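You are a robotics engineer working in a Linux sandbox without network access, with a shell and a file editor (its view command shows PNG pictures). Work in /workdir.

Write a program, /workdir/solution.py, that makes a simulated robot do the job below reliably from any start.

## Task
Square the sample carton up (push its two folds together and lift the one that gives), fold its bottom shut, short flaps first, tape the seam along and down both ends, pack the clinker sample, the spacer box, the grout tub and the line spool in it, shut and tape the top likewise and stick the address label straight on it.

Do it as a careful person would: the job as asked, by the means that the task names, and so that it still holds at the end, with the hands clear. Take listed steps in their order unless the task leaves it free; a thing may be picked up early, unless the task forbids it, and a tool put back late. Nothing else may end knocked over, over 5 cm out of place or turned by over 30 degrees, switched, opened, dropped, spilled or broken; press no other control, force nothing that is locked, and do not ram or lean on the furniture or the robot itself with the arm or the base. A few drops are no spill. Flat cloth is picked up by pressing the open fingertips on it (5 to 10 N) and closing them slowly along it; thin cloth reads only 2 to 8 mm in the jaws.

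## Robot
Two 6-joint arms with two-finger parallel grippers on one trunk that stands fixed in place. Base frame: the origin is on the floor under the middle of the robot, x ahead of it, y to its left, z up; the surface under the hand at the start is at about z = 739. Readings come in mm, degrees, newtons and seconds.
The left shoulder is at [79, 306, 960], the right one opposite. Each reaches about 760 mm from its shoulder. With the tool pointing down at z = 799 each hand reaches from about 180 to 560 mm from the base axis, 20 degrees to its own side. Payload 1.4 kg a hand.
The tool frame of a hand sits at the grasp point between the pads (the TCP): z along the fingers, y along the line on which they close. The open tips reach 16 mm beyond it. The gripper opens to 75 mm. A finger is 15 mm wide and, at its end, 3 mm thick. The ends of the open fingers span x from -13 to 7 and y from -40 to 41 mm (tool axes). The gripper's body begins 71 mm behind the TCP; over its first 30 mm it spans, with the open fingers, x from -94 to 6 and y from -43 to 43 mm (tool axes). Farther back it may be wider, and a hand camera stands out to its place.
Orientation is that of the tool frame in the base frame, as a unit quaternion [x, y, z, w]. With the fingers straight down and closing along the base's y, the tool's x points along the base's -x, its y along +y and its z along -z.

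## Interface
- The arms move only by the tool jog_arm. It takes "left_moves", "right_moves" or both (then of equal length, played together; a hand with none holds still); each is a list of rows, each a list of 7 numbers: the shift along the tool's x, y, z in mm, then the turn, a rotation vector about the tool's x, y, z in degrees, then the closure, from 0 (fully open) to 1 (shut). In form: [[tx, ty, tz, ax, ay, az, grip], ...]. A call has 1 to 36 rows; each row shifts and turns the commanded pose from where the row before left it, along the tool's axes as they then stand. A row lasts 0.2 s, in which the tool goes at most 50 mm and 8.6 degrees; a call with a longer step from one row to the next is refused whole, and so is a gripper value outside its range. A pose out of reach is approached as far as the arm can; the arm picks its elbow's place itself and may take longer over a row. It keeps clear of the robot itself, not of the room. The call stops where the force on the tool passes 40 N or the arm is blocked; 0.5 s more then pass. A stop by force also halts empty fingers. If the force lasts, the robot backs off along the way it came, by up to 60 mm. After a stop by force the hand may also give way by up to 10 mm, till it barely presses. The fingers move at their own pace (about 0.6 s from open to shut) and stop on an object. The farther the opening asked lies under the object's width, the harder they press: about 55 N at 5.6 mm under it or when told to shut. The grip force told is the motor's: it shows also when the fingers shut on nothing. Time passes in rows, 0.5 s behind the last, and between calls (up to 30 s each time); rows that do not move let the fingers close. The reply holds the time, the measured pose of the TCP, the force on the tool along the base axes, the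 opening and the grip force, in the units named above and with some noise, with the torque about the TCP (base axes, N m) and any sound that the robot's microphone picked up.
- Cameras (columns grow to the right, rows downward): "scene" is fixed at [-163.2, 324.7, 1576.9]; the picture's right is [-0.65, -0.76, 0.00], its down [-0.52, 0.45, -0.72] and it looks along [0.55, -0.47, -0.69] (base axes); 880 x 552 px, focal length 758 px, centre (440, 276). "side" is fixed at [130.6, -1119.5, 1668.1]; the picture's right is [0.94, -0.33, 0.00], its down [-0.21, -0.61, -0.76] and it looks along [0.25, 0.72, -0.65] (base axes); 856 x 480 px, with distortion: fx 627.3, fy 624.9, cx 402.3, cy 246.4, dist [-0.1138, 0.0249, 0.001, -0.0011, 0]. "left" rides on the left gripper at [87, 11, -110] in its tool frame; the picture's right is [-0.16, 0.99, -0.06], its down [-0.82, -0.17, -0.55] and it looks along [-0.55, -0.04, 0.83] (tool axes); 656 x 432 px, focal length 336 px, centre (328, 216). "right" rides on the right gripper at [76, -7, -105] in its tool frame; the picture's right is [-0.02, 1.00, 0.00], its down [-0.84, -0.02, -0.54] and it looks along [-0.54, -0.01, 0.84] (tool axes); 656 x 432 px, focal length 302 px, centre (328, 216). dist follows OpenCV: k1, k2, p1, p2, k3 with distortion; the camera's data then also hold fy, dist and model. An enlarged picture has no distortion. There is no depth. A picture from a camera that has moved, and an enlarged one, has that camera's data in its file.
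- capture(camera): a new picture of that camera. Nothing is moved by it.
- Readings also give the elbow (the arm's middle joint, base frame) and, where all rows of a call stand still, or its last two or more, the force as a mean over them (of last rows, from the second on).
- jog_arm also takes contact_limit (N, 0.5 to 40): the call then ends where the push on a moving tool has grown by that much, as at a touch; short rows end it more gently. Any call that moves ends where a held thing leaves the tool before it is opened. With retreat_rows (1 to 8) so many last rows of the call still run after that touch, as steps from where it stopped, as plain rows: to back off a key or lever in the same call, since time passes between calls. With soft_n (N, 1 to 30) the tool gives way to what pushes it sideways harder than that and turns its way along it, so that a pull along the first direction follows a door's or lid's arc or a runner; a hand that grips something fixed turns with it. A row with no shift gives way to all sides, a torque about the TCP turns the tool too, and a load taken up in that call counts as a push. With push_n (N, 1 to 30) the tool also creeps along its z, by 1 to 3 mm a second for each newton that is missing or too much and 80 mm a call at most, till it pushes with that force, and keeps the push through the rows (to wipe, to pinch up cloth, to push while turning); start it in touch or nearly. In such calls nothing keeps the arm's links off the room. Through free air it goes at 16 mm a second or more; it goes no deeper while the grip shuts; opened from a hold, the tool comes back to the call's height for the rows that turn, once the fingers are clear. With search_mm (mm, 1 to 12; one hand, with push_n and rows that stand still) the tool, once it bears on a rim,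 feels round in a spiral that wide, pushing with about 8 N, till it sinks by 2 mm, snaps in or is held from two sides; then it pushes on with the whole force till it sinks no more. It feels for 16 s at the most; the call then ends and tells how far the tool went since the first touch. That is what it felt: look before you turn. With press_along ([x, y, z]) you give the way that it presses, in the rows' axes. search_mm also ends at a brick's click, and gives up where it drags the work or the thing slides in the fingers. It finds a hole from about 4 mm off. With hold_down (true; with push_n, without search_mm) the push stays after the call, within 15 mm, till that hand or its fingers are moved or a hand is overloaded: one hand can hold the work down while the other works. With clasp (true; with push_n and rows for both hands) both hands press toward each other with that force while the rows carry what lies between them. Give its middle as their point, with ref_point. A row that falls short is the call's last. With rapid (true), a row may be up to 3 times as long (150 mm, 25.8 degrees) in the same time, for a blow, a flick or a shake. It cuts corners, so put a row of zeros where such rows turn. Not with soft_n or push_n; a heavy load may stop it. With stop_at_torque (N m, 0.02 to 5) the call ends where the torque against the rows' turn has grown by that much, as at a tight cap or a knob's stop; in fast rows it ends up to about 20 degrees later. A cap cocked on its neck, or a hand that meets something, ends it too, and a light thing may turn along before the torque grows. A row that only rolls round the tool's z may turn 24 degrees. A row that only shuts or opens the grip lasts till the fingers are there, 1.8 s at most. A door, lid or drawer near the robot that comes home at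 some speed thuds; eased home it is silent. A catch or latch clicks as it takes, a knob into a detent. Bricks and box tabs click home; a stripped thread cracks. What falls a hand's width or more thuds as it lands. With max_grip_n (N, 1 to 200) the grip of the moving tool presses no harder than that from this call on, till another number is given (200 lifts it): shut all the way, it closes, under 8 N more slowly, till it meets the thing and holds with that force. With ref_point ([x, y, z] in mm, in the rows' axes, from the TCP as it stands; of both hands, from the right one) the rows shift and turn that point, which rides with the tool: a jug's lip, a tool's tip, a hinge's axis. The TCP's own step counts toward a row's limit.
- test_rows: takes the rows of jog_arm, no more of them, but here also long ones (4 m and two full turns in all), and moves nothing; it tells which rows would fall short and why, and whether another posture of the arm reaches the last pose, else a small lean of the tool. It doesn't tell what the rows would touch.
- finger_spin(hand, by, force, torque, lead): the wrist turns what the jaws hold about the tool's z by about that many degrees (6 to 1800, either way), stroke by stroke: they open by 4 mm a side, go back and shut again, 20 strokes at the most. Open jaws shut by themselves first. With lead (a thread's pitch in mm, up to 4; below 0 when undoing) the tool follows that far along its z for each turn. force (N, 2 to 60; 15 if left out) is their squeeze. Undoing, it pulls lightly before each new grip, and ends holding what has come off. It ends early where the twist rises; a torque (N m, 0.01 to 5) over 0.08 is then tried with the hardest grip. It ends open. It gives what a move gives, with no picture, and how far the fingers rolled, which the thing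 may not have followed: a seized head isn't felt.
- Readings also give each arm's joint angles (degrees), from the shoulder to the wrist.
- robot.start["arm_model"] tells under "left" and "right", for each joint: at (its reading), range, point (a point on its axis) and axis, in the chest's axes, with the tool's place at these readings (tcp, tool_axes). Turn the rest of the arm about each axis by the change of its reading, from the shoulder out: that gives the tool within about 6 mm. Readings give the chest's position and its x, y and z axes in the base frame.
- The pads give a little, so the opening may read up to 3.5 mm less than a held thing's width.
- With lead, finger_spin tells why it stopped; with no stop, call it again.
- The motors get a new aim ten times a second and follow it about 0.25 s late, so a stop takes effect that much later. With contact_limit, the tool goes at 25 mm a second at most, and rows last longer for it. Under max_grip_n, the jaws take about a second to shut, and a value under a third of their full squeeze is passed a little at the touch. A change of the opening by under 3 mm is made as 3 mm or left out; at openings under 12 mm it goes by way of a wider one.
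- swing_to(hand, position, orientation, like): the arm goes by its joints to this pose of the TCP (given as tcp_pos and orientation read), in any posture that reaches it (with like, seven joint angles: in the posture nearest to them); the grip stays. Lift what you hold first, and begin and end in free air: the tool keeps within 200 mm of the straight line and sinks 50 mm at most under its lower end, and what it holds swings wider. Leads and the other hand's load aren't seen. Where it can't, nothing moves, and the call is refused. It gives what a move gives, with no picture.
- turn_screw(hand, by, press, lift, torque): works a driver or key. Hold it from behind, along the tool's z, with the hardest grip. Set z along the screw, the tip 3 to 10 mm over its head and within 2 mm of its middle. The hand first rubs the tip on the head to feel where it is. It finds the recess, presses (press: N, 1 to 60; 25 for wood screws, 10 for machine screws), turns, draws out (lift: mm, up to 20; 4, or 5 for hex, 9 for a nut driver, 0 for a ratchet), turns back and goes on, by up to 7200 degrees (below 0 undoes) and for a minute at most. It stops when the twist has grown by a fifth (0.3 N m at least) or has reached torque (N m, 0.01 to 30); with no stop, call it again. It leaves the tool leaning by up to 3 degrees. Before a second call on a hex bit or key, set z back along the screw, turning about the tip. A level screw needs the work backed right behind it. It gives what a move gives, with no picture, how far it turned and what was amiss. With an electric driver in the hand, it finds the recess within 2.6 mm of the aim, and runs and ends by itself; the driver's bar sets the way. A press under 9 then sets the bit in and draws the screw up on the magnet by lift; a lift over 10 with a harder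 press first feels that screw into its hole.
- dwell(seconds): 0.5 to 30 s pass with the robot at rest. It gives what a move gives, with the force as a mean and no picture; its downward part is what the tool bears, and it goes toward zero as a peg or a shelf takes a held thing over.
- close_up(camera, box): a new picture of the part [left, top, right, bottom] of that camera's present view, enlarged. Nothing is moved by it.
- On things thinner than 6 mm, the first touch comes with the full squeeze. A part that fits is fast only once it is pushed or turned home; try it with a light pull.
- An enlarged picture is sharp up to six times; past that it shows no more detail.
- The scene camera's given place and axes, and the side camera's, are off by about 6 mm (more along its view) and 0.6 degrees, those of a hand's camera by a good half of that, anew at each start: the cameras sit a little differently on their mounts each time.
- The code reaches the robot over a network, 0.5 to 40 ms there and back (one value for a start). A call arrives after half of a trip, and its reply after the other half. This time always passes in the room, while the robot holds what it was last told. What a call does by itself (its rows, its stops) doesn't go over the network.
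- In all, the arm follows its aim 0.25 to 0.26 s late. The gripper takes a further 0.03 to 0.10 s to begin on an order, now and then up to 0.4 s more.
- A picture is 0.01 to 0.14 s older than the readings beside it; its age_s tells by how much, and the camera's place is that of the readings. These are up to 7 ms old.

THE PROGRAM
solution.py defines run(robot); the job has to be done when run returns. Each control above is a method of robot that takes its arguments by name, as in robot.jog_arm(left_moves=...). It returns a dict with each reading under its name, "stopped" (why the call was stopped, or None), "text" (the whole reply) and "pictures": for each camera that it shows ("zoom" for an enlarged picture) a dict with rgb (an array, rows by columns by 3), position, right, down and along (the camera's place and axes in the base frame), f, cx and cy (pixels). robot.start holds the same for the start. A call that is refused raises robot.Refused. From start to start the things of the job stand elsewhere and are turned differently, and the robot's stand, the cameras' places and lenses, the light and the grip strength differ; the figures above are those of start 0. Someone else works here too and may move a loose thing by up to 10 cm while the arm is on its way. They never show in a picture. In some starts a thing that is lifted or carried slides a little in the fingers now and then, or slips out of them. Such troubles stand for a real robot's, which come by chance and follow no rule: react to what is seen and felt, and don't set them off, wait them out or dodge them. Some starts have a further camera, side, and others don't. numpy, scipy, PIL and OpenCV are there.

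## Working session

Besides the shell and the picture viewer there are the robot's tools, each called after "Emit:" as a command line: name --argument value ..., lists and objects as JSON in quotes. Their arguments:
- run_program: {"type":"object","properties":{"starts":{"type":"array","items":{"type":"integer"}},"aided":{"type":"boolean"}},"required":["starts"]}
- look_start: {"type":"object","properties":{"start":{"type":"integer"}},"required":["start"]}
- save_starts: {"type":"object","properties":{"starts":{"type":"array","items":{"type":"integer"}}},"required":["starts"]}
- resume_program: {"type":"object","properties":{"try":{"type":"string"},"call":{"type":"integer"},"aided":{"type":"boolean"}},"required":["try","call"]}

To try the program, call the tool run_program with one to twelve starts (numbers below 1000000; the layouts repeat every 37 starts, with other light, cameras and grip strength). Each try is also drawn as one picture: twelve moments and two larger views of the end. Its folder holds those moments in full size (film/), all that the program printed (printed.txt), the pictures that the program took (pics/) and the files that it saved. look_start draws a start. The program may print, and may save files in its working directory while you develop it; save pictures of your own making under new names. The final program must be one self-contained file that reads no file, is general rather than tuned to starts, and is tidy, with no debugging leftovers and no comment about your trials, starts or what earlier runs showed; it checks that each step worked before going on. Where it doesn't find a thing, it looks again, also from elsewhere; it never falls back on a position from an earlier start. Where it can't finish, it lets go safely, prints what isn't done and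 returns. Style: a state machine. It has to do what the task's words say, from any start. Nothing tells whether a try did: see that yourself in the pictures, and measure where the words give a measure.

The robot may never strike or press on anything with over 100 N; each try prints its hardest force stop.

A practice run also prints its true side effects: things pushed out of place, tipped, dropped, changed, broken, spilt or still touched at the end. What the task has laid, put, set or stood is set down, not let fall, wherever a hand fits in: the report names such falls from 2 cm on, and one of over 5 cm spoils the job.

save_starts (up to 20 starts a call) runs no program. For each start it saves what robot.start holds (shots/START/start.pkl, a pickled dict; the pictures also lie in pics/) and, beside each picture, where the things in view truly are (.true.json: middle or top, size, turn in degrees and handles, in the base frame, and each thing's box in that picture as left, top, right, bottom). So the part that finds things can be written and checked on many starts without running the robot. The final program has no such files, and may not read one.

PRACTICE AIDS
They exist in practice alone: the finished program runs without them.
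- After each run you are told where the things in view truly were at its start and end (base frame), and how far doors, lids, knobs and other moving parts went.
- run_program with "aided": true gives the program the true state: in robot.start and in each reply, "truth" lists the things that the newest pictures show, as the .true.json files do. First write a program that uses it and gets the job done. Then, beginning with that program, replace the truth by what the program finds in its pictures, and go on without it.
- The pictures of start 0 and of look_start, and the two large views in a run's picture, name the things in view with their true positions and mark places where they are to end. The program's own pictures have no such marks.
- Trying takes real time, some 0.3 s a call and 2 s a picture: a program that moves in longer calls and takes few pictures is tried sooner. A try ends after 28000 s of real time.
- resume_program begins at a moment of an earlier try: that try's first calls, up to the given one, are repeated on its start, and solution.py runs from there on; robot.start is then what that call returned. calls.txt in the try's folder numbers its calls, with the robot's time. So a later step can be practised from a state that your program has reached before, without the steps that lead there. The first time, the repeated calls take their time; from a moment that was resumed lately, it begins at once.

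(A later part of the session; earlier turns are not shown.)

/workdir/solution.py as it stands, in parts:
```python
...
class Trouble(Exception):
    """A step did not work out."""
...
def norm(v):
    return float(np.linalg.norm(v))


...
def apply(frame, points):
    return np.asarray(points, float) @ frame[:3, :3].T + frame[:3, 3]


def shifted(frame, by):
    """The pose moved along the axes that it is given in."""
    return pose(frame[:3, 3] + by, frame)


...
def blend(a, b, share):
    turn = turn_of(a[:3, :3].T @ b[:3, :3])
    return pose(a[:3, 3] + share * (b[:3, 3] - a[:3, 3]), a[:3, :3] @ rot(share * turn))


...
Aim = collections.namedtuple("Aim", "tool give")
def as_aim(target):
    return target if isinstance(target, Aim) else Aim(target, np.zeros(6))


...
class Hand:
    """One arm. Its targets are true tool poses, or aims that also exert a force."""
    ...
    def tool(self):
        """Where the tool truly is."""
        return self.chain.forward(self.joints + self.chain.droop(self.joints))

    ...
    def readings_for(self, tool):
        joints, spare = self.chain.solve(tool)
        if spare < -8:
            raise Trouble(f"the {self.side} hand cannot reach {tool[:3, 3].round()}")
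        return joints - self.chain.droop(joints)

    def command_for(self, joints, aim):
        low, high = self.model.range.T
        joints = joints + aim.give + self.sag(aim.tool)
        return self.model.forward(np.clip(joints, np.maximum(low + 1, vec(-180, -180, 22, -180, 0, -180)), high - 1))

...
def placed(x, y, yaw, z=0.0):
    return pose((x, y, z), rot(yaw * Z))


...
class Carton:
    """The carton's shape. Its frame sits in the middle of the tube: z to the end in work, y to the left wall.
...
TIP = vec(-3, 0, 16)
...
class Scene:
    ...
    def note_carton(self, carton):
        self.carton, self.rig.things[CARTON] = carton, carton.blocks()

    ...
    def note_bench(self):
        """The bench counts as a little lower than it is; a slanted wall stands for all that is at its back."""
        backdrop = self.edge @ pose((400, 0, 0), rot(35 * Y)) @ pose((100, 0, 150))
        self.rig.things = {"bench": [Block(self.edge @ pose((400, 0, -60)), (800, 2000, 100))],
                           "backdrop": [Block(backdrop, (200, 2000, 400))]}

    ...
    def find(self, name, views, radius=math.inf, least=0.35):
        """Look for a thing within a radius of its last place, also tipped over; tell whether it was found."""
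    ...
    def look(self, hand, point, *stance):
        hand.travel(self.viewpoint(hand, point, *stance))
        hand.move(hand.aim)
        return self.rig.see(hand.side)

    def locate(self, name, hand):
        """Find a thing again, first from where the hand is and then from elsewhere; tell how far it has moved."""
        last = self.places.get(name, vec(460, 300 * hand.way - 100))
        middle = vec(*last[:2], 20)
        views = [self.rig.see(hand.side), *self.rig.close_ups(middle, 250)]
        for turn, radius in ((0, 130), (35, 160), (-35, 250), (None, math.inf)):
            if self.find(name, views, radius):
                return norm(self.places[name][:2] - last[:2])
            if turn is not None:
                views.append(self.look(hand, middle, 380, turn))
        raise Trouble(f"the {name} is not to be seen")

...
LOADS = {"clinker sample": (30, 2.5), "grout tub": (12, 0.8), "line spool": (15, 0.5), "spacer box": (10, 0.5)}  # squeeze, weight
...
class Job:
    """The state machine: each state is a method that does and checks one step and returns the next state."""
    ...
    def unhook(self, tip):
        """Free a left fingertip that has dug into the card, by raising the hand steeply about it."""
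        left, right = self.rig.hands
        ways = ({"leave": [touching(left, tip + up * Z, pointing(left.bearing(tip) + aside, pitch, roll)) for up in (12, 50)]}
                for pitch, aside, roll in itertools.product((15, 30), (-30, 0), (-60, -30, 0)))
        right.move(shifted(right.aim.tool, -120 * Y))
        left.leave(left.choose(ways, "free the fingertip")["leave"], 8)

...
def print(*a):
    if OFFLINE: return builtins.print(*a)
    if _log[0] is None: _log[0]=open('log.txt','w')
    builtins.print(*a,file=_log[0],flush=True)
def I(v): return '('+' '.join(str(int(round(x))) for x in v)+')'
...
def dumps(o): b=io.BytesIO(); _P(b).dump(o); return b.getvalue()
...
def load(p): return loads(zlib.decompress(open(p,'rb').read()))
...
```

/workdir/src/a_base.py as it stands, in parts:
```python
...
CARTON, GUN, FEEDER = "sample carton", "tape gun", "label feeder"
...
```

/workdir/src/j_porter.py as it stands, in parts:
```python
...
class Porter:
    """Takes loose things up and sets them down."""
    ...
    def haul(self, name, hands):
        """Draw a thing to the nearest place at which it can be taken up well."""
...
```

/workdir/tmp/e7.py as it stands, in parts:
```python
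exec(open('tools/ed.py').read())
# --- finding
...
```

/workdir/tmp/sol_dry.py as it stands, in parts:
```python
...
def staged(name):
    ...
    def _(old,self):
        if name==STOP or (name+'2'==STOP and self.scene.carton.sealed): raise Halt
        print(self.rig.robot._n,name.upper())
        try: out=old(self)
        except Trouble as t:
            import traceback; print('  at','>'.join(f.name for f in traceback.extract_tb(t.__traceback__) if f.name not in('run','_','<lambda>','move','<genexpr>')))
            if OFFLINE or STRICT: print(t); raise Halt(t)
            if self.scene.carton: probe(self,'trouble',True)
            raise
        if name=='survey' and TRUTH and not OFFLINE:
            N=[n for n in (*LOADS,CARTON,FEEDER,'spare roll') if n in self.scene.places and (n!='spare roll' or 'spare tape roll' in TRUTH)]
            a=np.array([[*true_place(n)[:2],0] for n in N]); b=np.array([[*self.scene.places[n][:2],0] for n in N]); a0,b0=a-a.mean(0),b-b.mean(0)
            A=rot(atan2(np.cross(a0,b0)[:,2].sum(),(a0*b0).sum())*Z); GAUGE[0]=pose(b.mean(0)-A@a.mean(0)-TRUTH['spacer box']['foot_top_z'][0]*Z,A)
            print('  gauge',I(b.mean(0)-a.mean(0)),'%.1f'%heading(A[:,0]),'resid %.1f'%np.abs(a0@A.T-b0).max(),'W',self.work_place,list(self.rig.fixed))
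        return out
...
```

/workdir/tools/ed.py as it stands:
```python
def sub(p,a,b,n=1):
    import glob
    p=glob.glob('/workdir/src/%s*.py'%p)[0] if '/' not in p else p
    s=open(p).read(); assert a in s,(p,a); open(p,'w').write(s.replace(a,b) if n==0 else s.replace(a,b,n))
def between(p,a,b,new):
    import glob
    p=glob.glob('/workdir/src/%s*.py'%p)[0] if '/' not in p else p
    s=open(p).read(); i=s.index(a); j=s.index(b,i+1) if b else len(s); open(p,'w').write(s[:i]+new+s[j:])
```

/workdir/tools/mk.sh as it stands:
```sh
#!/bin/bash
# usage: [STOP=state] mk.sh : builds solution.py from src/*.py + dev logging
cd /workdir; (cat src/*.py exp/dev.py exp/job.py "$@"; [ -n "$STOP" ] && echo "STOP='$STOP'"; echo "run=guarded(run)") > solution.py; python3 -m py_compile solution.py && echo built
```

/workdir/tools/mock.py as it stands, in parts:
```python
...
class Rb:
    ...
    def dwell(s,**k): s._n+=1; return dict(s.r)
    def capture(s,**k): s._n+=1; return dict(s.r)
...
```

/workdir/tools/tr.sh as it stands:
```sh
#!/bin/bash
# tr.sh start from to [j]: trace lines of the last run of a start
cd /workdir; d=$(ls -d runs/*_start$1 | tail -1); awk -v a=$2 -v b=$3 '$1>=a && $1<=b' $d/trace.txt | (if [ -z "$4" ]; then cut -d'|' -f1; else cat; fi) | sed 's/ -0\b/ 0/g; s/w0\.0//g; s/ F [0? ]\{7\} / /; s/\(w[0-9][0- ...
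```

```bash
cd /workdir && python3 - <<'E'
exec(open('tools/ed.py').read())
between('i_','        for turn, radius in ((0, 130)','        raise Trouble(f"the {name} is not to be seen")','''        helper = hand.other if name in LOADS else hand
        for radius, looker, turn in ((130, hand, 0), (160, helper, 15), (160, hand, 35), (250, hand, -35), (math.inf, None, 0)):
            if self.find(name, views, radius):
                return norm(self.places[name][:2] - last[:2])
            if looker:
                with contextlib.suppress(Trouble):
                    views.append(self.look(looker, middle, 380, turn))
''')
E
cat > exp/unhook.py <<'E'

def run(robot):
    global JOB
    now=robot.dwell(seconds=0.5); st=dict(now,**ARM); st['pictures']={c:robot.capture(camera=c)['pictures'][c] for c in('left','right','scene')}
    class R:
        start=st; _n=0; Refused=robot.Refused
        def __getattr__(s,k): return getattr(robot,k)
    JOB=job=Job(R()); job.scene.edge=placed(230,-200,3); job.scene.note_bench(); job.scene.note_carton(Carton(476,-214,32,False,True,90,(90,)*4))
    job.left.jaws=job.right.jaws=0
    for h,up in((job.left,28),(job.right,0)):
        h.aim=Aim(shifted(h.tool,up*Z),np.zeros(6)); h.command=h.command_for(h.readings_for(h.aim.tool),h.aim)
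    tip=apply(job.left.tool,TIP)-9*Z; mv=Hand.move
    def move(h,*T,**k):
        for t in T:
            a=h.aim.tool
            for s in (.25,.5,.75,1):
                mv(h,blend(a,as_aim(t).tool,s),**k); c={x['name']:x for x in robot.capture(camera='scene').get('truth',[])}.get('sample carton',{})
                builtins.print(h.side,I(apply(h.tool,TIP)),'pitch %.0f'%np.degrees(np.arccos(-h.tool[2,2])),I(h.force),c.get('centre'),c.get('tilt'),c.get('yaw'))
    Hand.move=move; job.unhook(tip)
E
python3 - <<'E'
import pickle
s=pickle.load(open('/workdir/shots/12/start.pkl','rb')); import numpy as np, json
open('/workdir/exp/unhook.py','a').write('ARM='+json.dumps({k:s[k] for k in('arm_model','chest position')},default=lambda a:np.asarray(a).tolist())+'\n')
E
tools/mk.sh exp/unhook.py; tail -3 solution.py | cut -c1-200
```

```text
built
    Hand.move=move; job.unhook(tip)
ARM={"arm_model": {"left": {"at": [-26.9, 5.29, 0.0, 93.11, 81.09, 90.66, -26.76], "range": [[-148.0, 173.0], [-88.0, 118.0], [0.0, 0.0], [2.0, 175.0], [-88.0, 88.0], [2.0, 178.0], [-118.0, 118.0]], "
run=guarded(run)
```

Emit:
resume_program --try "102_start271" --call 1351 --aided true

```text
start 271: the program crashed; ended at 1573 s after 0 calls; force stops 0; side effects: sample carton front top is still touched; parcel gun is still touched; picture: runs/107_start271/film.png
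truly, at the start (base frame, mm): sample carton middle [385.0, -173.0, 747.0], turned -101.0 degrees; clinker sample middle [256.0, 38.0, 759.0], turned 93.0 degrees; sample carton inside top [341.0, -164.0, 829.0], turned -101.0 degrees; spacer box middle [399.0, 6.0, 763.0], turned -115.0 degrees; grout tub middle [269.0, 143.0, 765.0], turned 172.0 degrees; line spool middle [298.0, 273.0, 762.0], turned -78.0 degrees; address label middle [512.0, 56.0, 821.0], turned -87.0 degrees; sample carton left bottom flap middle [305.0, -126.0, 754.0], turned to 0.0 degrees (shut 90.0, open 0.0); sample carton front bottom flap middle [296.0, -155.0, 747.0], turned to 0.0 degrees (shut 90.0, open 0.0); sample carton left wall middle [391.0, -143.0, 754.0], turned to 2.0 degrees (shut 90.0, open 0.0); sample carton back bottom flap middle [265.0, -312.0, 757.0], turned to 0.0 degrees (shut 90.0, open 0.0); sample carton left top flap middle [477.0, -160.0, 754.0], turned to 0.0 degrees (shut 90.0, open 0.0); sample carton front top flap middle [475.0, -190.0, 747.0], turned to 0.0 degrees (shut 90.0, open 0.0); sample carton back wall middle [354.0, -330.0, 757.0], turned to 178.0 degrees (shut 90.0, open 0.0); sample carton right bottom flap middle [263.0, -342.0, 750.0], turned to -0.0 degrees (shut 90.0, open 0.0); crayon pack middle [457.0, 258.0, 757.0], turned 28.0 degrees
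truly, at the end (base frame, mm): sample carton middle [538.0, -177.0, 806.0], turned -56.0 degrees; address label middle [512.0, 56.0, 821.0], turned -87.0 degrees; sample carton left top flap middle [426.0, -163.0, 849.0], turned to 90.0 degrees (shut 90.0, open 0.0); red tape gun middle [534.0, -314.0, 1062.0], turned 45.0 degrees; sample carton left wall middle [406.0, -127.0, 803.0], turned to 92.2 degrees (shut 90.0, open 0.0); sample carton front top flap middle [503.0, -201.0, 854.0], turned to 90.3 degrees (shut 90.0, open 0.0); sample carton left bottom flap middle [429.0, -160.0, 756.0], turned to 89.7 degrees (shut 90.0, open 0.0); sample carton back top flap middle [431.0, -242.0, 851.0], turned to 90.2 degrees (shut 90.0, open 0.0); sample carton right top flap middle [509.0, -279.0, 849.0], turned to 90.0 degrees (shut 90.0, open 0.0); sample carton back wall middle [399.0, -263.0, 799.0], turned to 87.8 degrees (shut 90.0, open 0.0); label feeder middle [538.0, 57.0, 783.0], turned -87.0 degrees; sample carton right wall middle [531.0, -312.0, 801.0], turned to 92.2 degrees (shut 90.0, open 0.0); leaflet middle [780.0, -237.0, 878.0], turned -87.0 degrees; crayon pack middle [457.0, 258.0, 757.0], turned 28.0 degrees; pouch pack middle [710.0, 178.0, 768.0], turned -86.0 degrees
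truly, parts that move: sample carton left bottom flap turns from 90 (shut) to 0 (open) degrees: 0 at the start, 0 to 89.7 on the way, 89.7 at the end; sample carton front bottom flap turns from 90 (shut) to 0 (open) degrees: 0 at the start, 0 to 0 on the way, 0 at the end; sample carton left wall turns from 90 (shut) to 0 (open) degrees: 2 at the start, 2 to 92.2 on the way, 92.2 at the end; sample carton back bottom flap turns from 90 (shut) to 0 (open) degrees: 0 at the start, 0 to 0 on the way, 0 at the end; sample carton left top flap turns from 90 (shut) to 0 (open) degrees: 0 at the start, 0 to 90 on the way, 90 at the end; sample carton front top flap turns from 90 (shut) to 0 (open) degrees: 0 at the start, 0 to 90.3 on the way, 90.3 at the end; sample carton back wall turns from 90 (shut) to 0 (open) degrees: 178 at the start, 87.8 to 178 on the way, 87.8 at the end; sample carton right bottom flap turns from 90 (shut) to 0 (open) degrees: -0 at the start, -0 to -0 on the way, -0 at the end
3, in _run_module_as_main
  File "<frozen runpy>", line 88, in _run_code
          ~~~~~~~~~~~~~~^^^^^^^^^^^^^^^
  File "<frozen runpy>", line 294, in run_path
  File "<frozen runpy>", line 98, in _run_module_code
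  File "<frozen runpy>", line 88, in _run_code
  File "solution.py", line 2889, in <module>
    ARM={"arm_model": {"left": {"at": [-26.9, 5.29, 0.0, 93.11, 81.09, 90.66, -26.76], "range": [[-148.0, 173.0], [-88.0, 118.0], [0.0, 0.0], [2.0, 175.0], [-88.0, 88.0], [2.0, 178.0], [-118.0, 118.0]], "point": [[60.0, 300.0, -40.9], [77.8, 309.0, 0.0], [77.8, 309.0, 0.0], [99.5, 320.0, 262.9], [323.5, 433.7, 286.5], [359.3, 451.9, 212.8], [324.2, 434.5, 177.2]], "axis": [[0.0, 0.0, -1.0], [-0.4525, 0.8918, 0.0], [0.0, 0.0, 0.0], [-0.4525, 0.8918, 0.0], [-0.4525, 0.8918, 0.0], [0.8917, 0.4525, 0.0089], [-0.0027, -0.0143, 0.9999]], "slides": [false, false, false, false, false, false, false], "tcp": [280.5, 436.3, 46.1], "tool_axes": [[-1.0, -0.0025, -0.0027], [-0.0025, 0.9999, 0.0143], [0.0027, 0.0143, -0.9999]]}, "right": {"at": [25.17, 5.82, 0.0, 95.66, 78.52, 89.8, 25.27], "range": [[-148.0, 173.0], [-88.0, 118.0], [0.0, 0.0], [2.0, 175.0], [-88.0, 88.0], [2.0, 178.0], [-118.0, 118.0]], "point": [[60.0, -300.0, -40.9], [78.1, -291.5, 0.0], [78.1, -291.5, 0.0], [102.3, -280.1, 262.6], [330.4, -172.9, 272.7], [366.2, -156.1, 198.7], [330.4, -172.8, 163.4]], "axis": [[0.0, 0.0, 1.0], [-0.4252, 0.9051, 0.0], [0.0, 0.0, 0.0], [-0.4252, 0.9051, 0.0], [-0.4252, 0.9051, 0.0], [-0.9051, -0.4252, -0.0001], [-0.0014, 0.0032, -1.0]], "slides": [false, false, false, false, false, false, false], "tcp": [286.2, -172.3, 32.5], "tool_axes": [[-1.0, 0.0018, 0.0014], [0.0018, 1.0, 0.0032], [-0.0014, 0.0032, -1.0]]}}, "chest position": [-0.0, -0.2, 959.9]}
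                                                                                                                                                                                                                                                                                                                                                                                                                                                                                                                                                                     ^^^^^
NameError: name 'false' is not defined. Did you mean: 'False'?
```

```bash
cd /workdir && sed -i 's/false/False/g' exp/unhook.py && tools/mk.sh exp/unhook.py && python3 -c "import solution"
```

```text
built
```

Emit:
resume_program --try "102_start271" --call 1351 --aided true

```text
start 271: the program ran to its end; ended at 1586 s after 40 calls; force stops 0; side effects: parcel gun is still touched; picture: runs/108_start271/film.png
truly, at the start (base frame, mm): sample carton middle [385.0, -173.0, 747.0], turned -101.0 degrees; clinker sample middle [256.0, 38.0, 759.0], turned 93.0 degrees; sample carton inside top [341.0, -164.0, 829.0], turned -101.0 degrees; spacer box middle [399.0, 6.0, 763.0], turned -115.0 degrees; grout tub middle [269.0, 143.0, 765.0], turned 172.0 degrees; line spool middle [298.0, 273.0, 762.0], turned -78.0 degrees; address label middle [512.0, 56.0, 821.0], turned -87.0 degrees; sample carton left bottom flap middle [305.0, -126.0, 754.0], turned to 0.0 degrees (shut 90.0, open 0.0); sample carton front bottom flap middle [296.0, -155.0, 747.0], turned to 0.0 degrees (shut 90.0, open 0.0); sample carton left wall middle [391.0, -143.0, 754.0], turned to 2.0 degrees (shut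 90.0, open 0.0); sample carton back bottom flap middle [265.0, -312.0, 757.0], turned to 0.0 degrees (shut 90.0, open 0.0); sample carton left top flap middle [477.0, -160.0, 754.0], turned to 0.0 degrees (shut 90.0, open 0.0); sample carton front top flap middle [475.0, -190.0, 747.0], turned to 0.0 degrees (shut 90.0, open 0.0); sample carton back wall middle [354.0, -330.0, 757.0], turned to 178.0 degrees (shut 90.0, open 0.0); sample carton right bottom flap middle [263.0, -342.0, 750.0], turned to -0.0 degrees (shut 90.0, open 0.0); crayon pack middle [457.0, 258.0, 757.0], turned 28.0 degrees
truly, at the end (base frame, mm): sample carton middle [539.0, -175.0, 798.0], turned -56.0 degrees; address label middle [512.0, 56.0, 821.0], turned -87.0 degrees; red tape gun middle [540.0, -436.0, 1069.0], turned 48.0 degrees; sample carton left top flap middle [429.0, -160.0, 845.0], turned to 90.0 degrees (shut 90.0, open 0.0); sample carton front top flap middle [506.0, -197.0, 849.0], turned to 90.2 degrees (shut 90.0, open 0.0); sample carton left wall middle [407.0, -125.0, 798.0], turned to 92.2 degrees (shut 90.0, open 0.0); sample carton back top flap middle [434.0, -238.0, 849.0], turned to 90.2 degrees (shut 90.0, open 0.0); sample carton left bottom flap middle [429.0, -160.0, 751.0], turned to 89.7 degrees (shut 90.0, open 0.0); sample carton right top flap middle [511.0, -276.0, 845.0], turned to 90.0 degrees (shut 90.0, open 0.0); sample carton back wall middle [401.0, -261.0, 798.0], turned to 87.8 degrees (shut 90.0, open 0.0); label feeder middle [538.0, 57.0, 783.0], turned -87.0 degrees; sample carton right wall middle [533.0, -311.0, 798.0], turned to 92.2 degrees (shut 90.0, open 0.0); leaflet middle [780.0, -237.0, 878.0], turned -87.0 degrees; pouch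 pack middle [710.0, 178.0, 768.0], turned -86.0 degrees; crayon pack middle [457.0, 258.0, 757.0], turned 28.0 degrees
truly, parts that move: sample carton left bottom flap turns from 90 (shut) to 0 (open) degrees: 0 at the start, 0 to 89.7 on the way, 89.7 at the end; sample carton front bottom flap turns from 90 (shut) to 0 (open) degrees: 0 at the start, 0 to 0 on the way, 0 at the end; sample carton left wall turns from 90 (shut) to 0 (open) degrees: 2 at the start, 2 to 92.2 on the way, 92.2 at the end; sample carton back bottom flap turns from 90 (shut) to 0 (open) degrees: 0 at the start, 0 to 0 on the way, 0 at the end; sample carton left top flap turns from 90 (shut) to 0 (open) degrees: 0 at the start, 0 to 90 on the way, 90 at the end; sample carton front top flap turns from 90 (shut) to 0 (open) degrees: 0 at the start, 0 to 90.3 on the way, 90.2 at the end; sample carton back wall turns from 90 (shut) to 0 (open) degrees: 178 at the start, 87.8 to 178 on the way, 87.8 at the end; sample carton right bottom flap turns from 90 (shut) to 0 (open) degrees: -0 at the start, -0 to -0 on the way, -0 at the end
right (541 -323 372) pitch 80 (-2 2 -5) [539.0, -177.0, 808.0] 93 -57.0
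right (542 -353 375) pitch 81 (-2 1 -5) [539.0, -177.0, 808.0] 93 -57.0
right (544 -384 377) pitch 81 (-2 2 -4) [539.0, -177.0, 808.0] 93 -57.0
right (544 -415 379) pitch 82 (-3 2 -6) [539.0, -177.0, 808.0] 93 -57.0
left (481 -112 116) pitch 56 (4 -3 -4) [539.0, -176.0, 804.0] 91 -56.0
left (481 -113 116) pitch 47 (0 0 -1) [539.0, -175.0, 798.0] 90 -56.0
left (488 -121 135) pitch 42 (-1 0 0) [539.0, -175.0, 798.0] 90 -56.0
left (487 -120 125) pitch 35 (2 -2 0) [539.0, -175.0, 798.0] 90 -56.0
left (485 -118 129) pitch 34 (2 -2 0) [539.0, -175.0, 798.0] 90 -56.0
left (485 -118 142) pitch 34 (0 1 0) [539.0, -175.0, 798.0] 90 -56.0
left (485 -118 154) pitch 34 (4 -4 1) [539.0, -175.0, 798.0] 90 -56.0
left (484 -117 162) pitch 34 (0 1 -1) [539.0, -175.0, 798.0] 90 -56.0
```

```bash
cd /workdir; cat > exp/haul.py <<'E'

# dev: haul every loose thing once
def _dec(self,old=Job.decide): return self.haul_test
Job.decide=_dec
def _sv(self,old=Job.survey):
    self.to_do[1:]=[*LOADS,GUN]; return old(self)
Job.survey=_sv
_fp=Porter.free_places
Porter.free_places=lambda s,n,P,k:_fp(s,n,[p for p in P if norm(p[:2]-s.scene.places[n][:2])>55],k)
def haul_test(self):
    name=self.to_do.pop(0)
    try: self.porter.haul(name,[self.right] if name==GUN else self.rig.hands)
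    except Trouble as t: print('TROUBLE',name,t)
    return self.decide
Job.haul_test=haul_test
E
tools/mk.sh exp/haul.py && python3 -c "import solution" && time python3 -u tools/dry.py -v 1 9 | cut -c1-700
```

```text
built
1 n42 1s W1 0 SURVEY
  hauled clinker sample (403 163 91 108 49 25) (403 103 91) (1 0 0)
  hauled grout tub (470 234 0 55 41) (410 234 0) (1 0 0)
  hauled line spool (352 319 0 53 36) (352 379 0) (1 0 0)
  hauled spacer box (503 113 -76 80 48 36) (473 173 -76) (1 0 0)
  hauled tape gun (599 -390 1 0) (599 -450 1) (0 0 1)
The carton is packed, taped and labelled.
9 n44 1s W0 0 SURVEY
  hauled clinker sample (296 51 -109 116 52 26) (296 -9 -109) (0 0 0)
  hauled grout tub (392 218 0 54 39) (332 218 0) (0 0 0)
  hauled line spool (292 308 0 51 35) (232 308 0) (1 0 0)
  hauled spacer box (412 55 90 75 45 32) (412 115 90) (0 0 0)
  hauled tape gun (553 -420 49 0) (493 -450 49) (1 0 0)
The carton is packed, taped and labelled.
real	0m1.315s
user	0m2.066s
sys	0m0.053s
```

Emit:
run_program --starts '[260,268]'

```text
start 260: the program ran to its end; ended at 247 s after 214 calls; force stops 0; side effects: none; picture: runs/109_start260/film.png
truly, at the start (base frame, mm): sample carton middle [503.0, -78.0, 737.0], turned -64.0 degrees; clinker sample middle [403.0, 163.0, 748.0], turned 91.0 degrees; sample carton inside top [463.0, -98.0, 819.0], turned -64.0 degrees; spacer box middle [503.0, 113.0, 753.0], turned -76.0 degrees; grout tub middle [470.0, 234.0, 756.0], turned 104.0 degrees; line spool middle [352.0, 319.0, 753.0], turned -140.0 degrees; address label middle [578.0, 221.0, 811.0], turned -94.0 degrees; sample carton left bottom flap middle [411.0, -90.0, 744.0], turned to 0.0 degrees (shut 90.0, open 0.0); sample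 carton front bottom flap middle [421.0, -118.0, 737.0], turned to 0.0 degrees (shut 90.0, open 0.0); sample carton left wall middle [489.0, -51.0, 744.0], turned to 2.0 degrees (shut 90.0, open 0.0); sample carton back bottom flap middle [492.0, -261.0, 747.0], turned to 0.0 degrees (shut 90.0, open 0.0); sample carton left top flap middle [567.0, -12.0, 744.0], turned to 0.0 degrees (shut 90.0, open 0.0); sample carton right bottom flap middle [509.0, -287.0, 740.0], turned to -0.0 degrees (shut 90.0, open 0.0); sample carton front top flap middle [584.0, -37.0, 737.0], turned to 0.0 degrees (shut 90.0, open 0.0); sample carton back wall middle [574.0, -221.0, 747.0], turned to 178.0 degrees (shut 90.0, open 0.0); sample carton right wall middle [587.0, -248.0, 740.0], turned to 2.0 degrees (shut 90.0, open 0.0)
truly, at the end (base frame, mm): clinker sample middle [409.0, 103.0, 748.0], turned 91.0 degrees; sample carton inside top [463.0, -98.0, 819.0], turned -64.0 degrees; spacer box middle [503.0, 113.0, 753.0], turned -76.0 degrees; grout tub middle [415.0, 232.0, 756.0], turned 104.0 degrees; line spool middle [359.0, 385.0, 754.0], turned -139.0 degrees; address label middle [578.0, 221.0, 811.0], turned -94.0 degrees; crayon pack middle [547.0, 402.0, 746.0], turned 23.0 degrees; sample carton back bottom flap middle [492.0, -261.0, 747.0], turned to 0.0 degrees (shut 90.0, open 0.0); sample carton right bottom flap middle [509.0, -287.0, 740.0], turned to -0.0 degrees (shut 90.0, open 0.0); red tape gun middle [561.0, -481.0, 764.0], turned 1.0 degrees; label feeder middle [604.0, 219.0, 773.0], turned -94.0 degrees
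truly, parts that move: sample carton left bottom flap turns from 90 (shut) to 0 (open) degrees: 0 at the start, 0 to 0 on the way, 0 at the end; sample carton front bottom flap turns from 90 (shut) to 0 (open) degrees: 0 at the start, 0 to 0 on the way, 0 at the end; sample carton left wall turns from 90 (shut) to 0 (open) degrees: 2 at the start, 2 to 2 on the way, 2 at the end; sample carton back bottom flap turns from 90 (shut) to 0 (open) degrees: 0 at the start, 0 to 0 on the way, 0 at the end; sample carton left top flap turns from 90 (shut) to 0 (open) degrees: 0 at the start, 0 to 0 on the way, 0 at the end; sample carton right bottom flap turns from 90 (shut) to 0 (open) degrees: -0 at the start, -0 to -0 on the way, -0 at the end; sample carton front top flap turns from 90 (shut) to 0 (open) degrees: 0 at the start, 0 to 0 on the way, 0 at the end; sample carton back wall turns from 90 (shut) to 0 (open) degrees: 178 at the start, 178 to 178 on the way, 178 at the end

start 268: the program ran to its end; ended at 270 s after 236 calls; force stops 0; side effects: none; picture: runs/109_start268/film.png
truly, at the start (base frame, mm): sample carton middle [509.0, -81.0, 732.0], turned -82.0 degrees; clinker sample middle [296.0, 51.0, 744.0], turned -109.0 degrees; sample carton inside top [464.0, -86.0, 814.0], turned -82.0 degrees; spacer box middle [412.0, 55.0, 747.0], turned 90.0 degrees; grout tub middle [392.0, 218.0, 750.0], turned -121.0 degrees; line spool middle [292.0, 308.0, 748.0], turned -2.0 degrees; address label middle [529.0, 172.0, 806.0], turned -83.0 degrees; label feeder middle [555.0, 175.0, 768.0], turned -83.0 degrees; sample carton left bottom flap middle [418.0, -62.0, 739.0], turned to 0.0 degrees (shut 90.0, open 0.0);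 sample carton front bottom flap middle [418.0, -93.0, 732.0], turned to 0.0 degrees (shut 90.0, open 0.0); crayon pack middle [464.0, 387.0, 742.0], turned -23.0 degrees; sample carton back bottom flap middle [439.0, -251.0, 742.0], turned to 0.0 degrees (shut 90.0, open 0.0); sample carton left wall middle [505.0, -51.0, 739.0], turned to 2.0 degrees (shut 90.0, open 0.0); sample carton right bottom flap middle [447.0, -280.0, 735.0], turned to -0.0 degrees (shut 90.0, open 0.0); sample carton back wall middle [530.0, -239.0, 742.0], turned to 178.0 degrees (shut 90.0, open 0.0); sample carton left top flap middle [591.0, -39.0, 739.0], turned to 0.0 degrees (shut 90.0, open 0.0)
truly, at the end (base frame, mm): sample carton middle [509.0, -81.0, 732.0], turned -82.0 degrees; clinker sample middle [300.0, -8.0, 744.0], turned -108.0 degrees; sample carton inside top [464.0, -86.0, 814.0], turned -82.0 degrees; spacer box middle [417.0, 114.0, 747.0], turned 90.0 degrees; grout tub middle [333.0, 222.0, 750.0], turned -120.0 degrees; line spool middle [291.0, 372.0, 748.0], turned -2.0 degrees; address label middle [529.0, 172.0, 806.0], turned -83.0 degrees; crayon pack middle [464.0, 387.0, 742.0], turned -23.0 degrees; red tape gun middle [486.0, -483.0, 760.0], turned 56.0 degrees; sample carton right bottom flap middle [447.0, -280.0, 735.0], turned to -0.0 degrees (shut 90.0, open 0.0); sample carton back bottom flap middle [439.0, -251.0, 742.0], turned to 0.0 degrees (shut 90.0, open 0.0); spare tape roll middle [524.0, -654.0, 754.0], turned -47.0 degrees; label feeder middle [555.0, 175.0, 768.0], turned -83.0 degrees; sample carton right wall middle [534.0, -269.0, 735.0], turned to 2.0 degrees (shut 90.0, open 0.0)
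truly, parts that move: sample carton left bottom flap turns from 90 (shut) to 0 (open) degrees: 0 at the start, 0 to 0 on the way, 0 at the end; sample carton front bottom flap turns from 90 (shut) to 0 (open) degrees: 0 at the start, 0 to 0 on the way, 0 at the end; sample carton back bottom flap turns from 90 (shut) to 0 (open) degrees: 0 at the start, 0 to 0 on the way, 0 at the end; sample carton left wall turns from 90 (shut) to 0 (open) degrees: 2 at the start, 2 to 2 on the way, 2 at the end; sample carton right bottom flap turns from 90 (shut) to 0 (open) degrees: -0 at the start, -0 to -0 on the way, -0 at the end; sample carton back wall turns from 90 (shut) to 0 (open) degrees: 178 at the start, 178 to 178 on the way, 178 at the end; sample carton left top flap turns from 90 (shut) to 0 (open) degrees: 0 at the start, 0 to 0 on the way, 0 at the end; sample carton right wall turns from 90 (shut) to 0 (open) degrees: 2 at the start, 2 to 2 on the way, 2 at the end
```

```bash
cd /workdir && tools/mk.sh
```

```text
built
```

```bash
cd /workdir; cp -r src old/src_109; grep -h "TROUBLE" runs/109_*/log.txt; (python3 -u tools/dry.py > tmp/dry.txt 2>&1 &) ; sed -n 1,75p runs/102_start269/log.txt | grep -v "creep\|CLEAR" | sed 's/err.*//; s/| true//' | cut -c1-110; grep -c "" runs/102_start269/log.txt; grep "clinker" runs/102_start269/log.txt | cut -c1-80; cat src/j_squaring.py
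```

```text
TROUBLE spacer box there is no room to draw the spacer box out
1 SURVEY
142 DRAW
  171 find sample carton (470 -132 -9) q0.49 
  goal (465 -140 -10)
171 DRAW
  198 find sample carton (462 -137 -2) q0.54 
  goal (465 -140 0)
  207 find spacer box (300 79 -1) q0.59 
  miss spacer box left (0 0) q0.64
  down 0 (-1 0 0) open 24
  232 find spacer box (284 22 60) q0.62 
235 SQUARE
  at square
Trouble in trying to square the carton up: a fingertip slid off its fold
269 RECOVER
  291 track (465 -99 -4) W2 (1 0 0 1) q0.53  
  300 find sample carton (465 -100 -4) q0.53 
  309 find spacer box (285 23 60) q0.63 
  miss spacer box left (0 0) q0.65
  down 0 (-2 0 0) open 24
  338 find spacer box (269 51 90) q0.61 
341 DRAW
  370 find sample carton (451 -113 1) q0.54 
  goal (445 -120 0)
370 SQUARE
  at square
Trouble in trying to square the carton up: a fingertip slid off its fold
406 RECOVER
  428 track (454 -72 -2) W2 (0 -1 -1 1) q0.53  
  437 find sample carton (454 -72 -2) q0.54 
437 DRAW
  464 find sample carton (447 -112 1) q0.55 
  goal (445 -120 0)
464 SQUARE
  at square
Trouble in trying to square the carton up: a fingertip slid off its fold
500 RECOVER
  520 track (451 -89 -1) W2 (0 -1 1 -1) q0.56  
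  529 find sample carton (450 -89 0) q0.55 
529 DRAW
  556 find sample carton (446 -119 1) q0.55 
  goal (445 -120 0)
  569 find spacer box (269 51 90) q0.65 
  miss spacer box left (0 0) q0.62
  down 0 (-1 0 0) open 24
  594 find spacer box (315 81 0) q0.60 
597 SQUARE
  672 track (444 -33 0) W49 (0 0 0 0) q0.52  
672 STAND
  676 find spacer box (313 103 1) q0.50 
  710 track (472 -237 33) W58 (3 -1 1 2) q0.48  
710 TRUE_UP
  751 track (471 -238 33) W88 (-1 -1 0 -1) q0.50  
181
  1424 find clinker sample (365 254 138) q0.65 err (0 0 0)
  miss clinker sample left (0 0) q0.62
  1449 find clinker sample (345 21 0) q0.64 err (0 0 0)
  1467 find clinker sample (345 20 0) q0.65 err (0 0 0)
  miss clinker sample right (-1 0) q0.52


# ---------------------------------------------------------------- squaring the carton up

OPENING = ((0, 2), (6, 2.8), (12, 3.7), (17, 4.5), (21, 6), (18, 9), (14, 14), (11, 22), (10, 32), (9, 44))  # newtons, degrees
PUSHES = ((0, 1), (-2, 1.1), (2, 1.1), (-1, 1.2), (1, 1.2))  # how much higher and harder each attempt pushes
RISING = ((10, 57), (10, 70), (12, 82), (14, 92))


def foremost(way, axes):
    """From the middle of the shut fingers' end to its corner or edge that faces the other hand."""
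    return np.clip(100 * way * axes[0], (-10, -3, 0), (10, 3, 0))


@functools.lru_cache(maxsize=None)
def pokes(way):
    """Tool axes in which nothing but that corner or edge meets a fold, the plainest first."""
    flanks = np.array([(x, y, -12) for x in (-23, 10) for y in (-5, 5)])
    swings, leans = ((0, 25), (35, 48, 22, 62)) if way > 0 else ((0,), (-16,))
    options = [pointing(swing, lean, roll) @ rot(tilt * Y)
               for swing, tilt, lean, roll in itertools.product(swings, (0, -12, 12, -24, 24, -36, -48), leans, (-90, 90))]
    return [axes for axes in options if (way * (flanks - foremost(way, axes)) @ axes[0]).max() < -0.4]


def fingertip(hand, frame, point, axes, force=(0, 0, 0)):
    """That corner or edge on a point, or as low over it as the bench allows; all is given in a frame."""
    spot = foremost(hand.way, axes)
    lowest = axes[2] @ spot + np.abs(axes[2]) @ (10, 3, 0) - 0.7
    return touching(hand, apply(frame, np.maximum(point, (-math.inf, -math.inf, lowest))), frame[:3, :3] @ axes,
                    frame[:3, :3] @ force, TIP + spot)


def fold_stop(hand, folds, axes, harder=1, start=2):
    """The left hand's legs in squaring: its tips stand against the left fold, at x = -110 of a frame."""
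    def at(force=0, corner=2, x=0, up=0):
        push, on_bench = force * cos(0.88 * max(corner, start)), not up and axes[2] @ foremost(1, axes) > 1
        return fingertip(hand, folds, (x - 110, 0, up + 3), axes, (push, 0, -(3 + push / 5) * on_bench))

    return {"reach": [at(x=-7, up=80), at(x=-7, up=12), fingertip(hand, folds, (-117, 0, 0), axes, -3 * Z)],
            "aim": [at(up=1), at()],
            "open": [at(harder * force, corner) for force, corner in OPENING],
            "undo": [at(8, 22), at(8), at(), at(x=-8, up=8), at(x=-20, up=80)],
            "rise": [at(*stage) for stage in RISING],
            "leave": [at(x=-8, up=8), at(x=-20, up=80)]}


def fold_push(hand, folds, axes, harder=1, start=2):
    """The right hand's legs in squaring: its tips press into the crease of the right fold and lead it up and over."""
    def at(force=0, corner=start, out=0, up=0):
        corner = max(corner, start * (out <= 0))
        slope = np.interp(corner, (0, 92, 110, 122), (0, 81, 81, 69))
        point = (110 + (160 + out) * cos(corner), 0, up + 3 + (160 + out) * sin(corner))
        return fingertip(hand, folds, point, axes, -force * vec(cos(slope), 0, sin(slope)))

    return {"reach": [at(0, 2, 14, 70), at(0, 2, 14, 8), fingertip(hand, folds, (284, 0, 0), axes, -3 * Z)],
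            "aim": [at(0, corner, 14) for corner in np.linspace(2, start, 1 + int(start // 8))],
            "creep": [at(out=19), at(out=6)],
            "open": [at(harder * force, corner, -2) for force, corner in OPENING],
            "undo": [at(8, 22), at(8), at(), at(out=14, up=8), at(out=14, up=70)],
            "rise": [at(*stage) for stage in RISING],
            "over": [at(12, 100), at(8, 110), at(5, 122), at(5, 136)],
            "leave": [at(2, 122), at(1, 108), at(0, 94), at(0, 90, 0, 40)]}


def dragging(hand, start, goal, spot, pitch):
    """A hand's legs in drawing the flat carton over the bench with the fingertips pressed on a spot of it."""
    def at(share, up=0, force=(0, 0, 0)):
        point = apply(blend(placed(*start), placed(*goal), share), (*spot, 10 + up))
        return touching(hand, point, pointing(hand.bearing(point), pitch), force, TIP + 10 * X)

    way = (at(1).tool - at(0).tool)[:3, 3]
    pull = 3 * way / max(norm(way), 25) - 7 * Z
    return {"reach": [at(0, 60), at(0), at(0, 0, -7 * Z)], "draw": [at(share, 0, pull) for share in (0, 0.5, 1)],
            "leave": [at(1, 0, -4 * Z), at(1), at(1, 60)]}


class Squaring:
    """A plan for opening the flat carton at a place: each hand's axes, the room that they have and the space that all takes."""

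    def __init__(self, rig, place, loose):
        self.rig, self.loose = rig, loose
        self.place, self.folds = place, placed(*place[:2], place[2] - 90) @ pose(-5 * X)
        self.ways, self.axes = {rig.left: fold_stop, rig.right: fold_push}, {}
        fixed = rig.obstacles("backdrop", CARTON, GUN, *LOADS)
        self.space = np.vstack([outline(self.carton(corner).blocks(), 30) for corner in (2, 135)])
        self.margin = block_clearance(self.space, rig.obstacles("bench", "backdrop", CARTON, GUN, *LOADS))
        for hand in rig.hands:
            if self.margin > -4:
                options = sorted(pokes(hand.way), key=lambda axes: -min(10, self.room_at_fold(hand, axes, fixed + loose)))
                self.axes[hand], margin = best_of(options, functools.partial(self.room, hand, fixed), 7)
                self.margin = min(self.margin, margin)
                self.space = np.vstack([self.space, hand.sweep(whole(self.legs(hand)), 0)])

    def allows_drawing(self, start):
        """Whether the carton can be drawn here and may end a little off; the space grows to cover that."""
        nearby = [Squaring(self.rig, self.place + vec(*miss), self.loose) for miss in ((8, 8, -2), (8, -8, 2))]
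        way = [outline(flat_carton(*place), 30) for place in np.linspace(start, self.place, 5)[1:]]
        self.space = np.vstack([self.space, *way, *(plan.space for plan in nearby)])
        room = min(block_clearance(np.vstack(way), self.rig.things[FEEDER]), *(plan.margin for plan in nearby))
        return room > 2 and bool(self.drawing(start, GUN, *LOADS))

    def drawing(self, start, *but):
        """Each hand's legs in drawing the carton here; one hand alone can shift it but not turn it."""
        blocks, (left, right) = self.rig.obstacles("backdrop", CARTON, *but), self.rig.hands
        teams = [{left: (80, 30), right: (-150, -210)}, {right: (-80, -110, -50)}]
        for team in teams[:1 + (abs(self.place[2] - start[2]) < 4)]:
            best = {hand: best_of((dragging(hand, start, self.place, (x, y), pitch)
                                   for pitch in (15, 30, 45, 58) for x in (0, -45, -105) for y in ys),
                                  lambda legs: hand.margin(whole(legs), blocks, 0), 8) for hand, ys in team.items()}
            if all(margin > 2 for _, margin in best.values()):
                return {hand: legs for hand, (legs, _) in best.items()}
        return {}

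    def carton(self, corner):
        return Carton(*self.folds[:2, 3], self.place[2], True, False, corner)

    def legs(self, hand, offset=(0, 0, 0), harder=1, start=2):
        return self.ways[hand](hand, self.folds @ pose(offset), self.axes[hand], harder, start)

    def room_at_fold(self, hand, axes, blocks):
        return hand.margin([fingertip(hand, self.folds, (87 - 203 * hand.way, 0, 6), axes)], blocks, 0)

    def room(self, hand, blocks, axes):
        margin = self.room_at_fold(hand, axes, blocks)
        if margin < -4:
            return margin
        legs = self.ways[hand](hand, self.folds, axes)
        body = hand.sweep(legs["rise"][-1:], 0)
        return min(hand.margin(whole(legs), blocks, 0), block_clearance(body[body[:, 3] > 8], self.carton(90).blocks()) + 7)
```

```bash
cd /workdir && for d in runs/09[1-9]_start* runs/102_start*; do [ -f $d/log.txt ] && grep -h "^Trouble" $d/log.txt | sed 's/Trouble in trying to //; s/\[.*//; s/row [0-9]*//; s/the \(clinker sample\|spacer box\|grout tub\|line spool\)/ITEM/g' | cut -c1-100 | sort -u; done | sort | uniq -c | sort -rn | head -30; ls -d runs/09[1-9]_start* runs/102_start* | wc -l; tools/tr.sh 269 240 270 | sed 's/<genexpr>//' | cut -c1-130
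```

```text
      8 shut and tape the bottom: stopped in  (right hand): the held thing left the tool; the commanded pose
      5 shut and tape the top: injected
      5 pack ITEM: there is no room to set ITEM aside
      4 shut and tape the bottom: there is no room to keep the long flaps down
      4 pack ITEM: the right hand did not get ITEM
      3 square the carton up: the left hand did not get ITEM
      3 square the carton up: a fingertip slid off its fold
      3 shut and tape the bottom: the tape does not lie along the seam and down both ends
      3 pack ITEM: stopped in  (right hand): the held thing left the tool; the commanded pose is now the mea
      3 pack ITEM: stopped in  (left hand): the held thing left the tool; the commanded pose is now the meas
      3 drop 4: the right hand cannot reach 
      3 drop 3: the right hand cannot reach 
      2 square the carton up: there is no room to draw the carton
      2 square the carton up: the carton did not open
      2 square the carton up: injected
      2 shut and tape the bottom: there is no room to hold the carton for taping
      2 shut and tape the bottom: something is in the way of the tape gun
      2 pack ITEM: the left hand does not get down round ITEM
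      2 drop 2: the right hand cannot reach 
      2 drop 1: the right hand cannot reach 
      1 square the carton up: there is no room to set ITEM aside
      1 square the carton up: the right hand did not get ITEM
      1 square the carton up: the left hand does not get down round ITEM
      1 square the carton up: stopped in  (right hand): the held thing left the tool; the commanded pose is 
      1 square the carton up: stopped in  (left hand): the held thing left the tool; the commanded pose is n
      1 square the carton up: something is in the way of ITEM
      1 square the carton up: no hand can get at ITEM
      1 shut and tape the top: the tape does not lie along the seam and down both ends
      1 shut and tape the top: the left hand is caught
      1 shut and tape the top: the carton is not as expected
100
241 <travel R(73 -202 -7)e(0 0 -1)f(0 2 3)   
248 <square L(8 213 -2)e(-1 1 1)f(2 0 -1)   
250 <square L(6 210 -4)e(7 -2 -1)f(8 2 3)   
252 <square R(11 -202 -6)e(1 0 0)f(1 1 0)   
254 <square R(-5 -202 -5)e(0 1 1)f(6 0 0)   
256 <square L(6 205 -3)e(1 0 0)f(0 0 0)   
258 <square L(6 205 -3)e(1 0 0)f(-1 0 0)   
260 <square R(2 -201 -4)e(0 1 1)f(-1 -1 -1)   
262 <square R(0 -192 -4)e(-2 2 2)f(0 0 0)   
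264 <square R(1 -193 -5)e(-2 1 1)f(0 0 -1)   
266 <square L(6 205 -3)e(1 0 0)f(0 0 -1) R(2 -187 -5)e(-1 -1 0)f(0 -1 -2)   
268 <square L(24 170 7)e(18 -33 10)f(-3 0 0) R(7 -152 4)e(2 32 9)f(1 0 0)   
270 <back_off R(7 -153 4)e(0 -1 0)f(0 0 1)   
```

```bash
cd /workdir && for d in runs/09[5679]_start* runs/102_start*; do awk -v d=${d##*start} '/<square L\(/ && !/ R\(/ {n++; if(n==2){match($0,/e\([-0-9]+/); l=substr($0,RSTART+2,RLENGTH-2)}} /<square R\(/ {m++; match($0,/f\([-0-9]+/); f=substr($0,RSTART+2,RLENGTH-2)} /<square L\(/ && !/ R\(/ {match($0,/f\([-0-9]+/); g=substr($0,RSTART+2,RLENGTH-2); match($0,/e\([-0-9]+/); e=substr($0,RSTART+2,RLENGTH-2); L=e"/"g} /<square R\(/ && m==1 {printf "%s:%s ", d, L} /<travel/ {n=0;m=0}' $d/trace.txt; done; echo; for r in "384 392" "478 486" "610 622"; do tools/tr.sh 269 $r j | sed 's/<genexpr>//' | grep "square L" | cut -c1-130; echo; done; ls runs/102_start269/pics/*.png | sed 's/.*\///' | awk -F_ '$1>=255 && $1<=300' | tr '\n' ' '
```

```text
185:-1/3 185:-3/-2 186:0/4 186:0/0 188:-3/3 188:-4/-1 189:-1/5 189:-1/-2 190:-2/5 190:-1/-1 191:-1/5 191:-5/0 193:-2/3 193:0/-2 194:-2/4 194:-2/-1 195:-1/4 195:-4/-1 207:-2/3 207:-3/-1 216:-2/4 216:-4/0 218:-2/3 218:-4/-2 224:-2/3 224:0/-1 229:-1/6 229:-2/0 233:-3/4 233:-5/-1 234:0/7 234:-1/-2 236:-1/5 236:-3/0 237:-3/2 237:-4/-1 238:0/7 238:-1/-2 239:-2/4 239:-2/0 240:-2/2 240:-1/-1 241:-3/3 241:-5/0 243:-1/4 243:0/0 229:0/5 229:-2/0 236:-1/3 236:-4/-1 239:-2/3 239:-2/0 242:-2/3 242:-3/0 245:-2/4 245:-2/0 246:-1/4 246:-2/0 247:-1/5 247:-1/-1 248:-2/4 248:0/-1 249:-2/4 249:1/-1 250:-2/2 250:0/0 251:-3/4 251:-8/0 252:-2/4 252:-5/0 235:0/5 235:-1/-1 242:-2/4 242:-2/-1 244:-3/4 244:-5/-1 246:-2/4 246:-3/0 248:-2/3 248:0/-1 253:-2/4 253:-4/-1 254:-2/4 254:-3/0 255:-1/4 255:-4/-1 256:-2/5 256:-2/-2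 257:-1/3 257:-1/-2 258:-3/5 258:-4/-1 259:-2/4 259:-3/-1 260:0/5 260:0/-1 261:-1/4 261:-2/-1 262:-2/4 262:-4/-1 263:-2/3 263:-3/-2 264:-2/5 264:-1/0 265:-2/4 265:-3/-1 266:-2/4 266:-1/-1 267:-2/5 267:-2/-1 268:6/7 269:7/8 269:7/8 269:7/7 269:-1/5 269:-2/0 270:-3/3 270:-3/-1 271:-2/4 271:-3/-1 
385 <square L(6 210 -4)e(7 -2 -1)f(8 1 2)   | (44 56 137 -84 119 78)(43 57 137 -79 119 77)
391 <square L(6 205 -3)e(0 0 -1)f(-3 0 0)   | (44 54 136 -80 120 78)(44 54 136 -80 120 78)

479 <square L(6 210 -4)e(7 -2 -1)f(7 0 1)   | (44 55 138 -85 120 78)(44 57 138 -80 119 77)
485 <square L(6 206 -4)e(0 1 -1)f(0 0 0)   | (45 54 137 -81 121 78)(45 54 137 -81 121 78)

612 <square L(-1 208 -5)e(-1 0 2)f(5 2 2)   | (39 41 132 -50 101 48)(39 42 132 -47 101 48)
618 <square L(1 201 -6)e(1 0 1)f(1 0 1)   | (39 41 130 -49 101 49)(39 41 130 -49 101 49)
620 <square L(1 201 -6)e(1 -1 0)f(1 0 0)   | (39 41 130 -50 101 49)(39 42 130 -50 101 49)

259_left.png 260_zoom.png 261_zoom.png 274_left.png 275_right.png 276_zoom.png 277_zoom.png 
```

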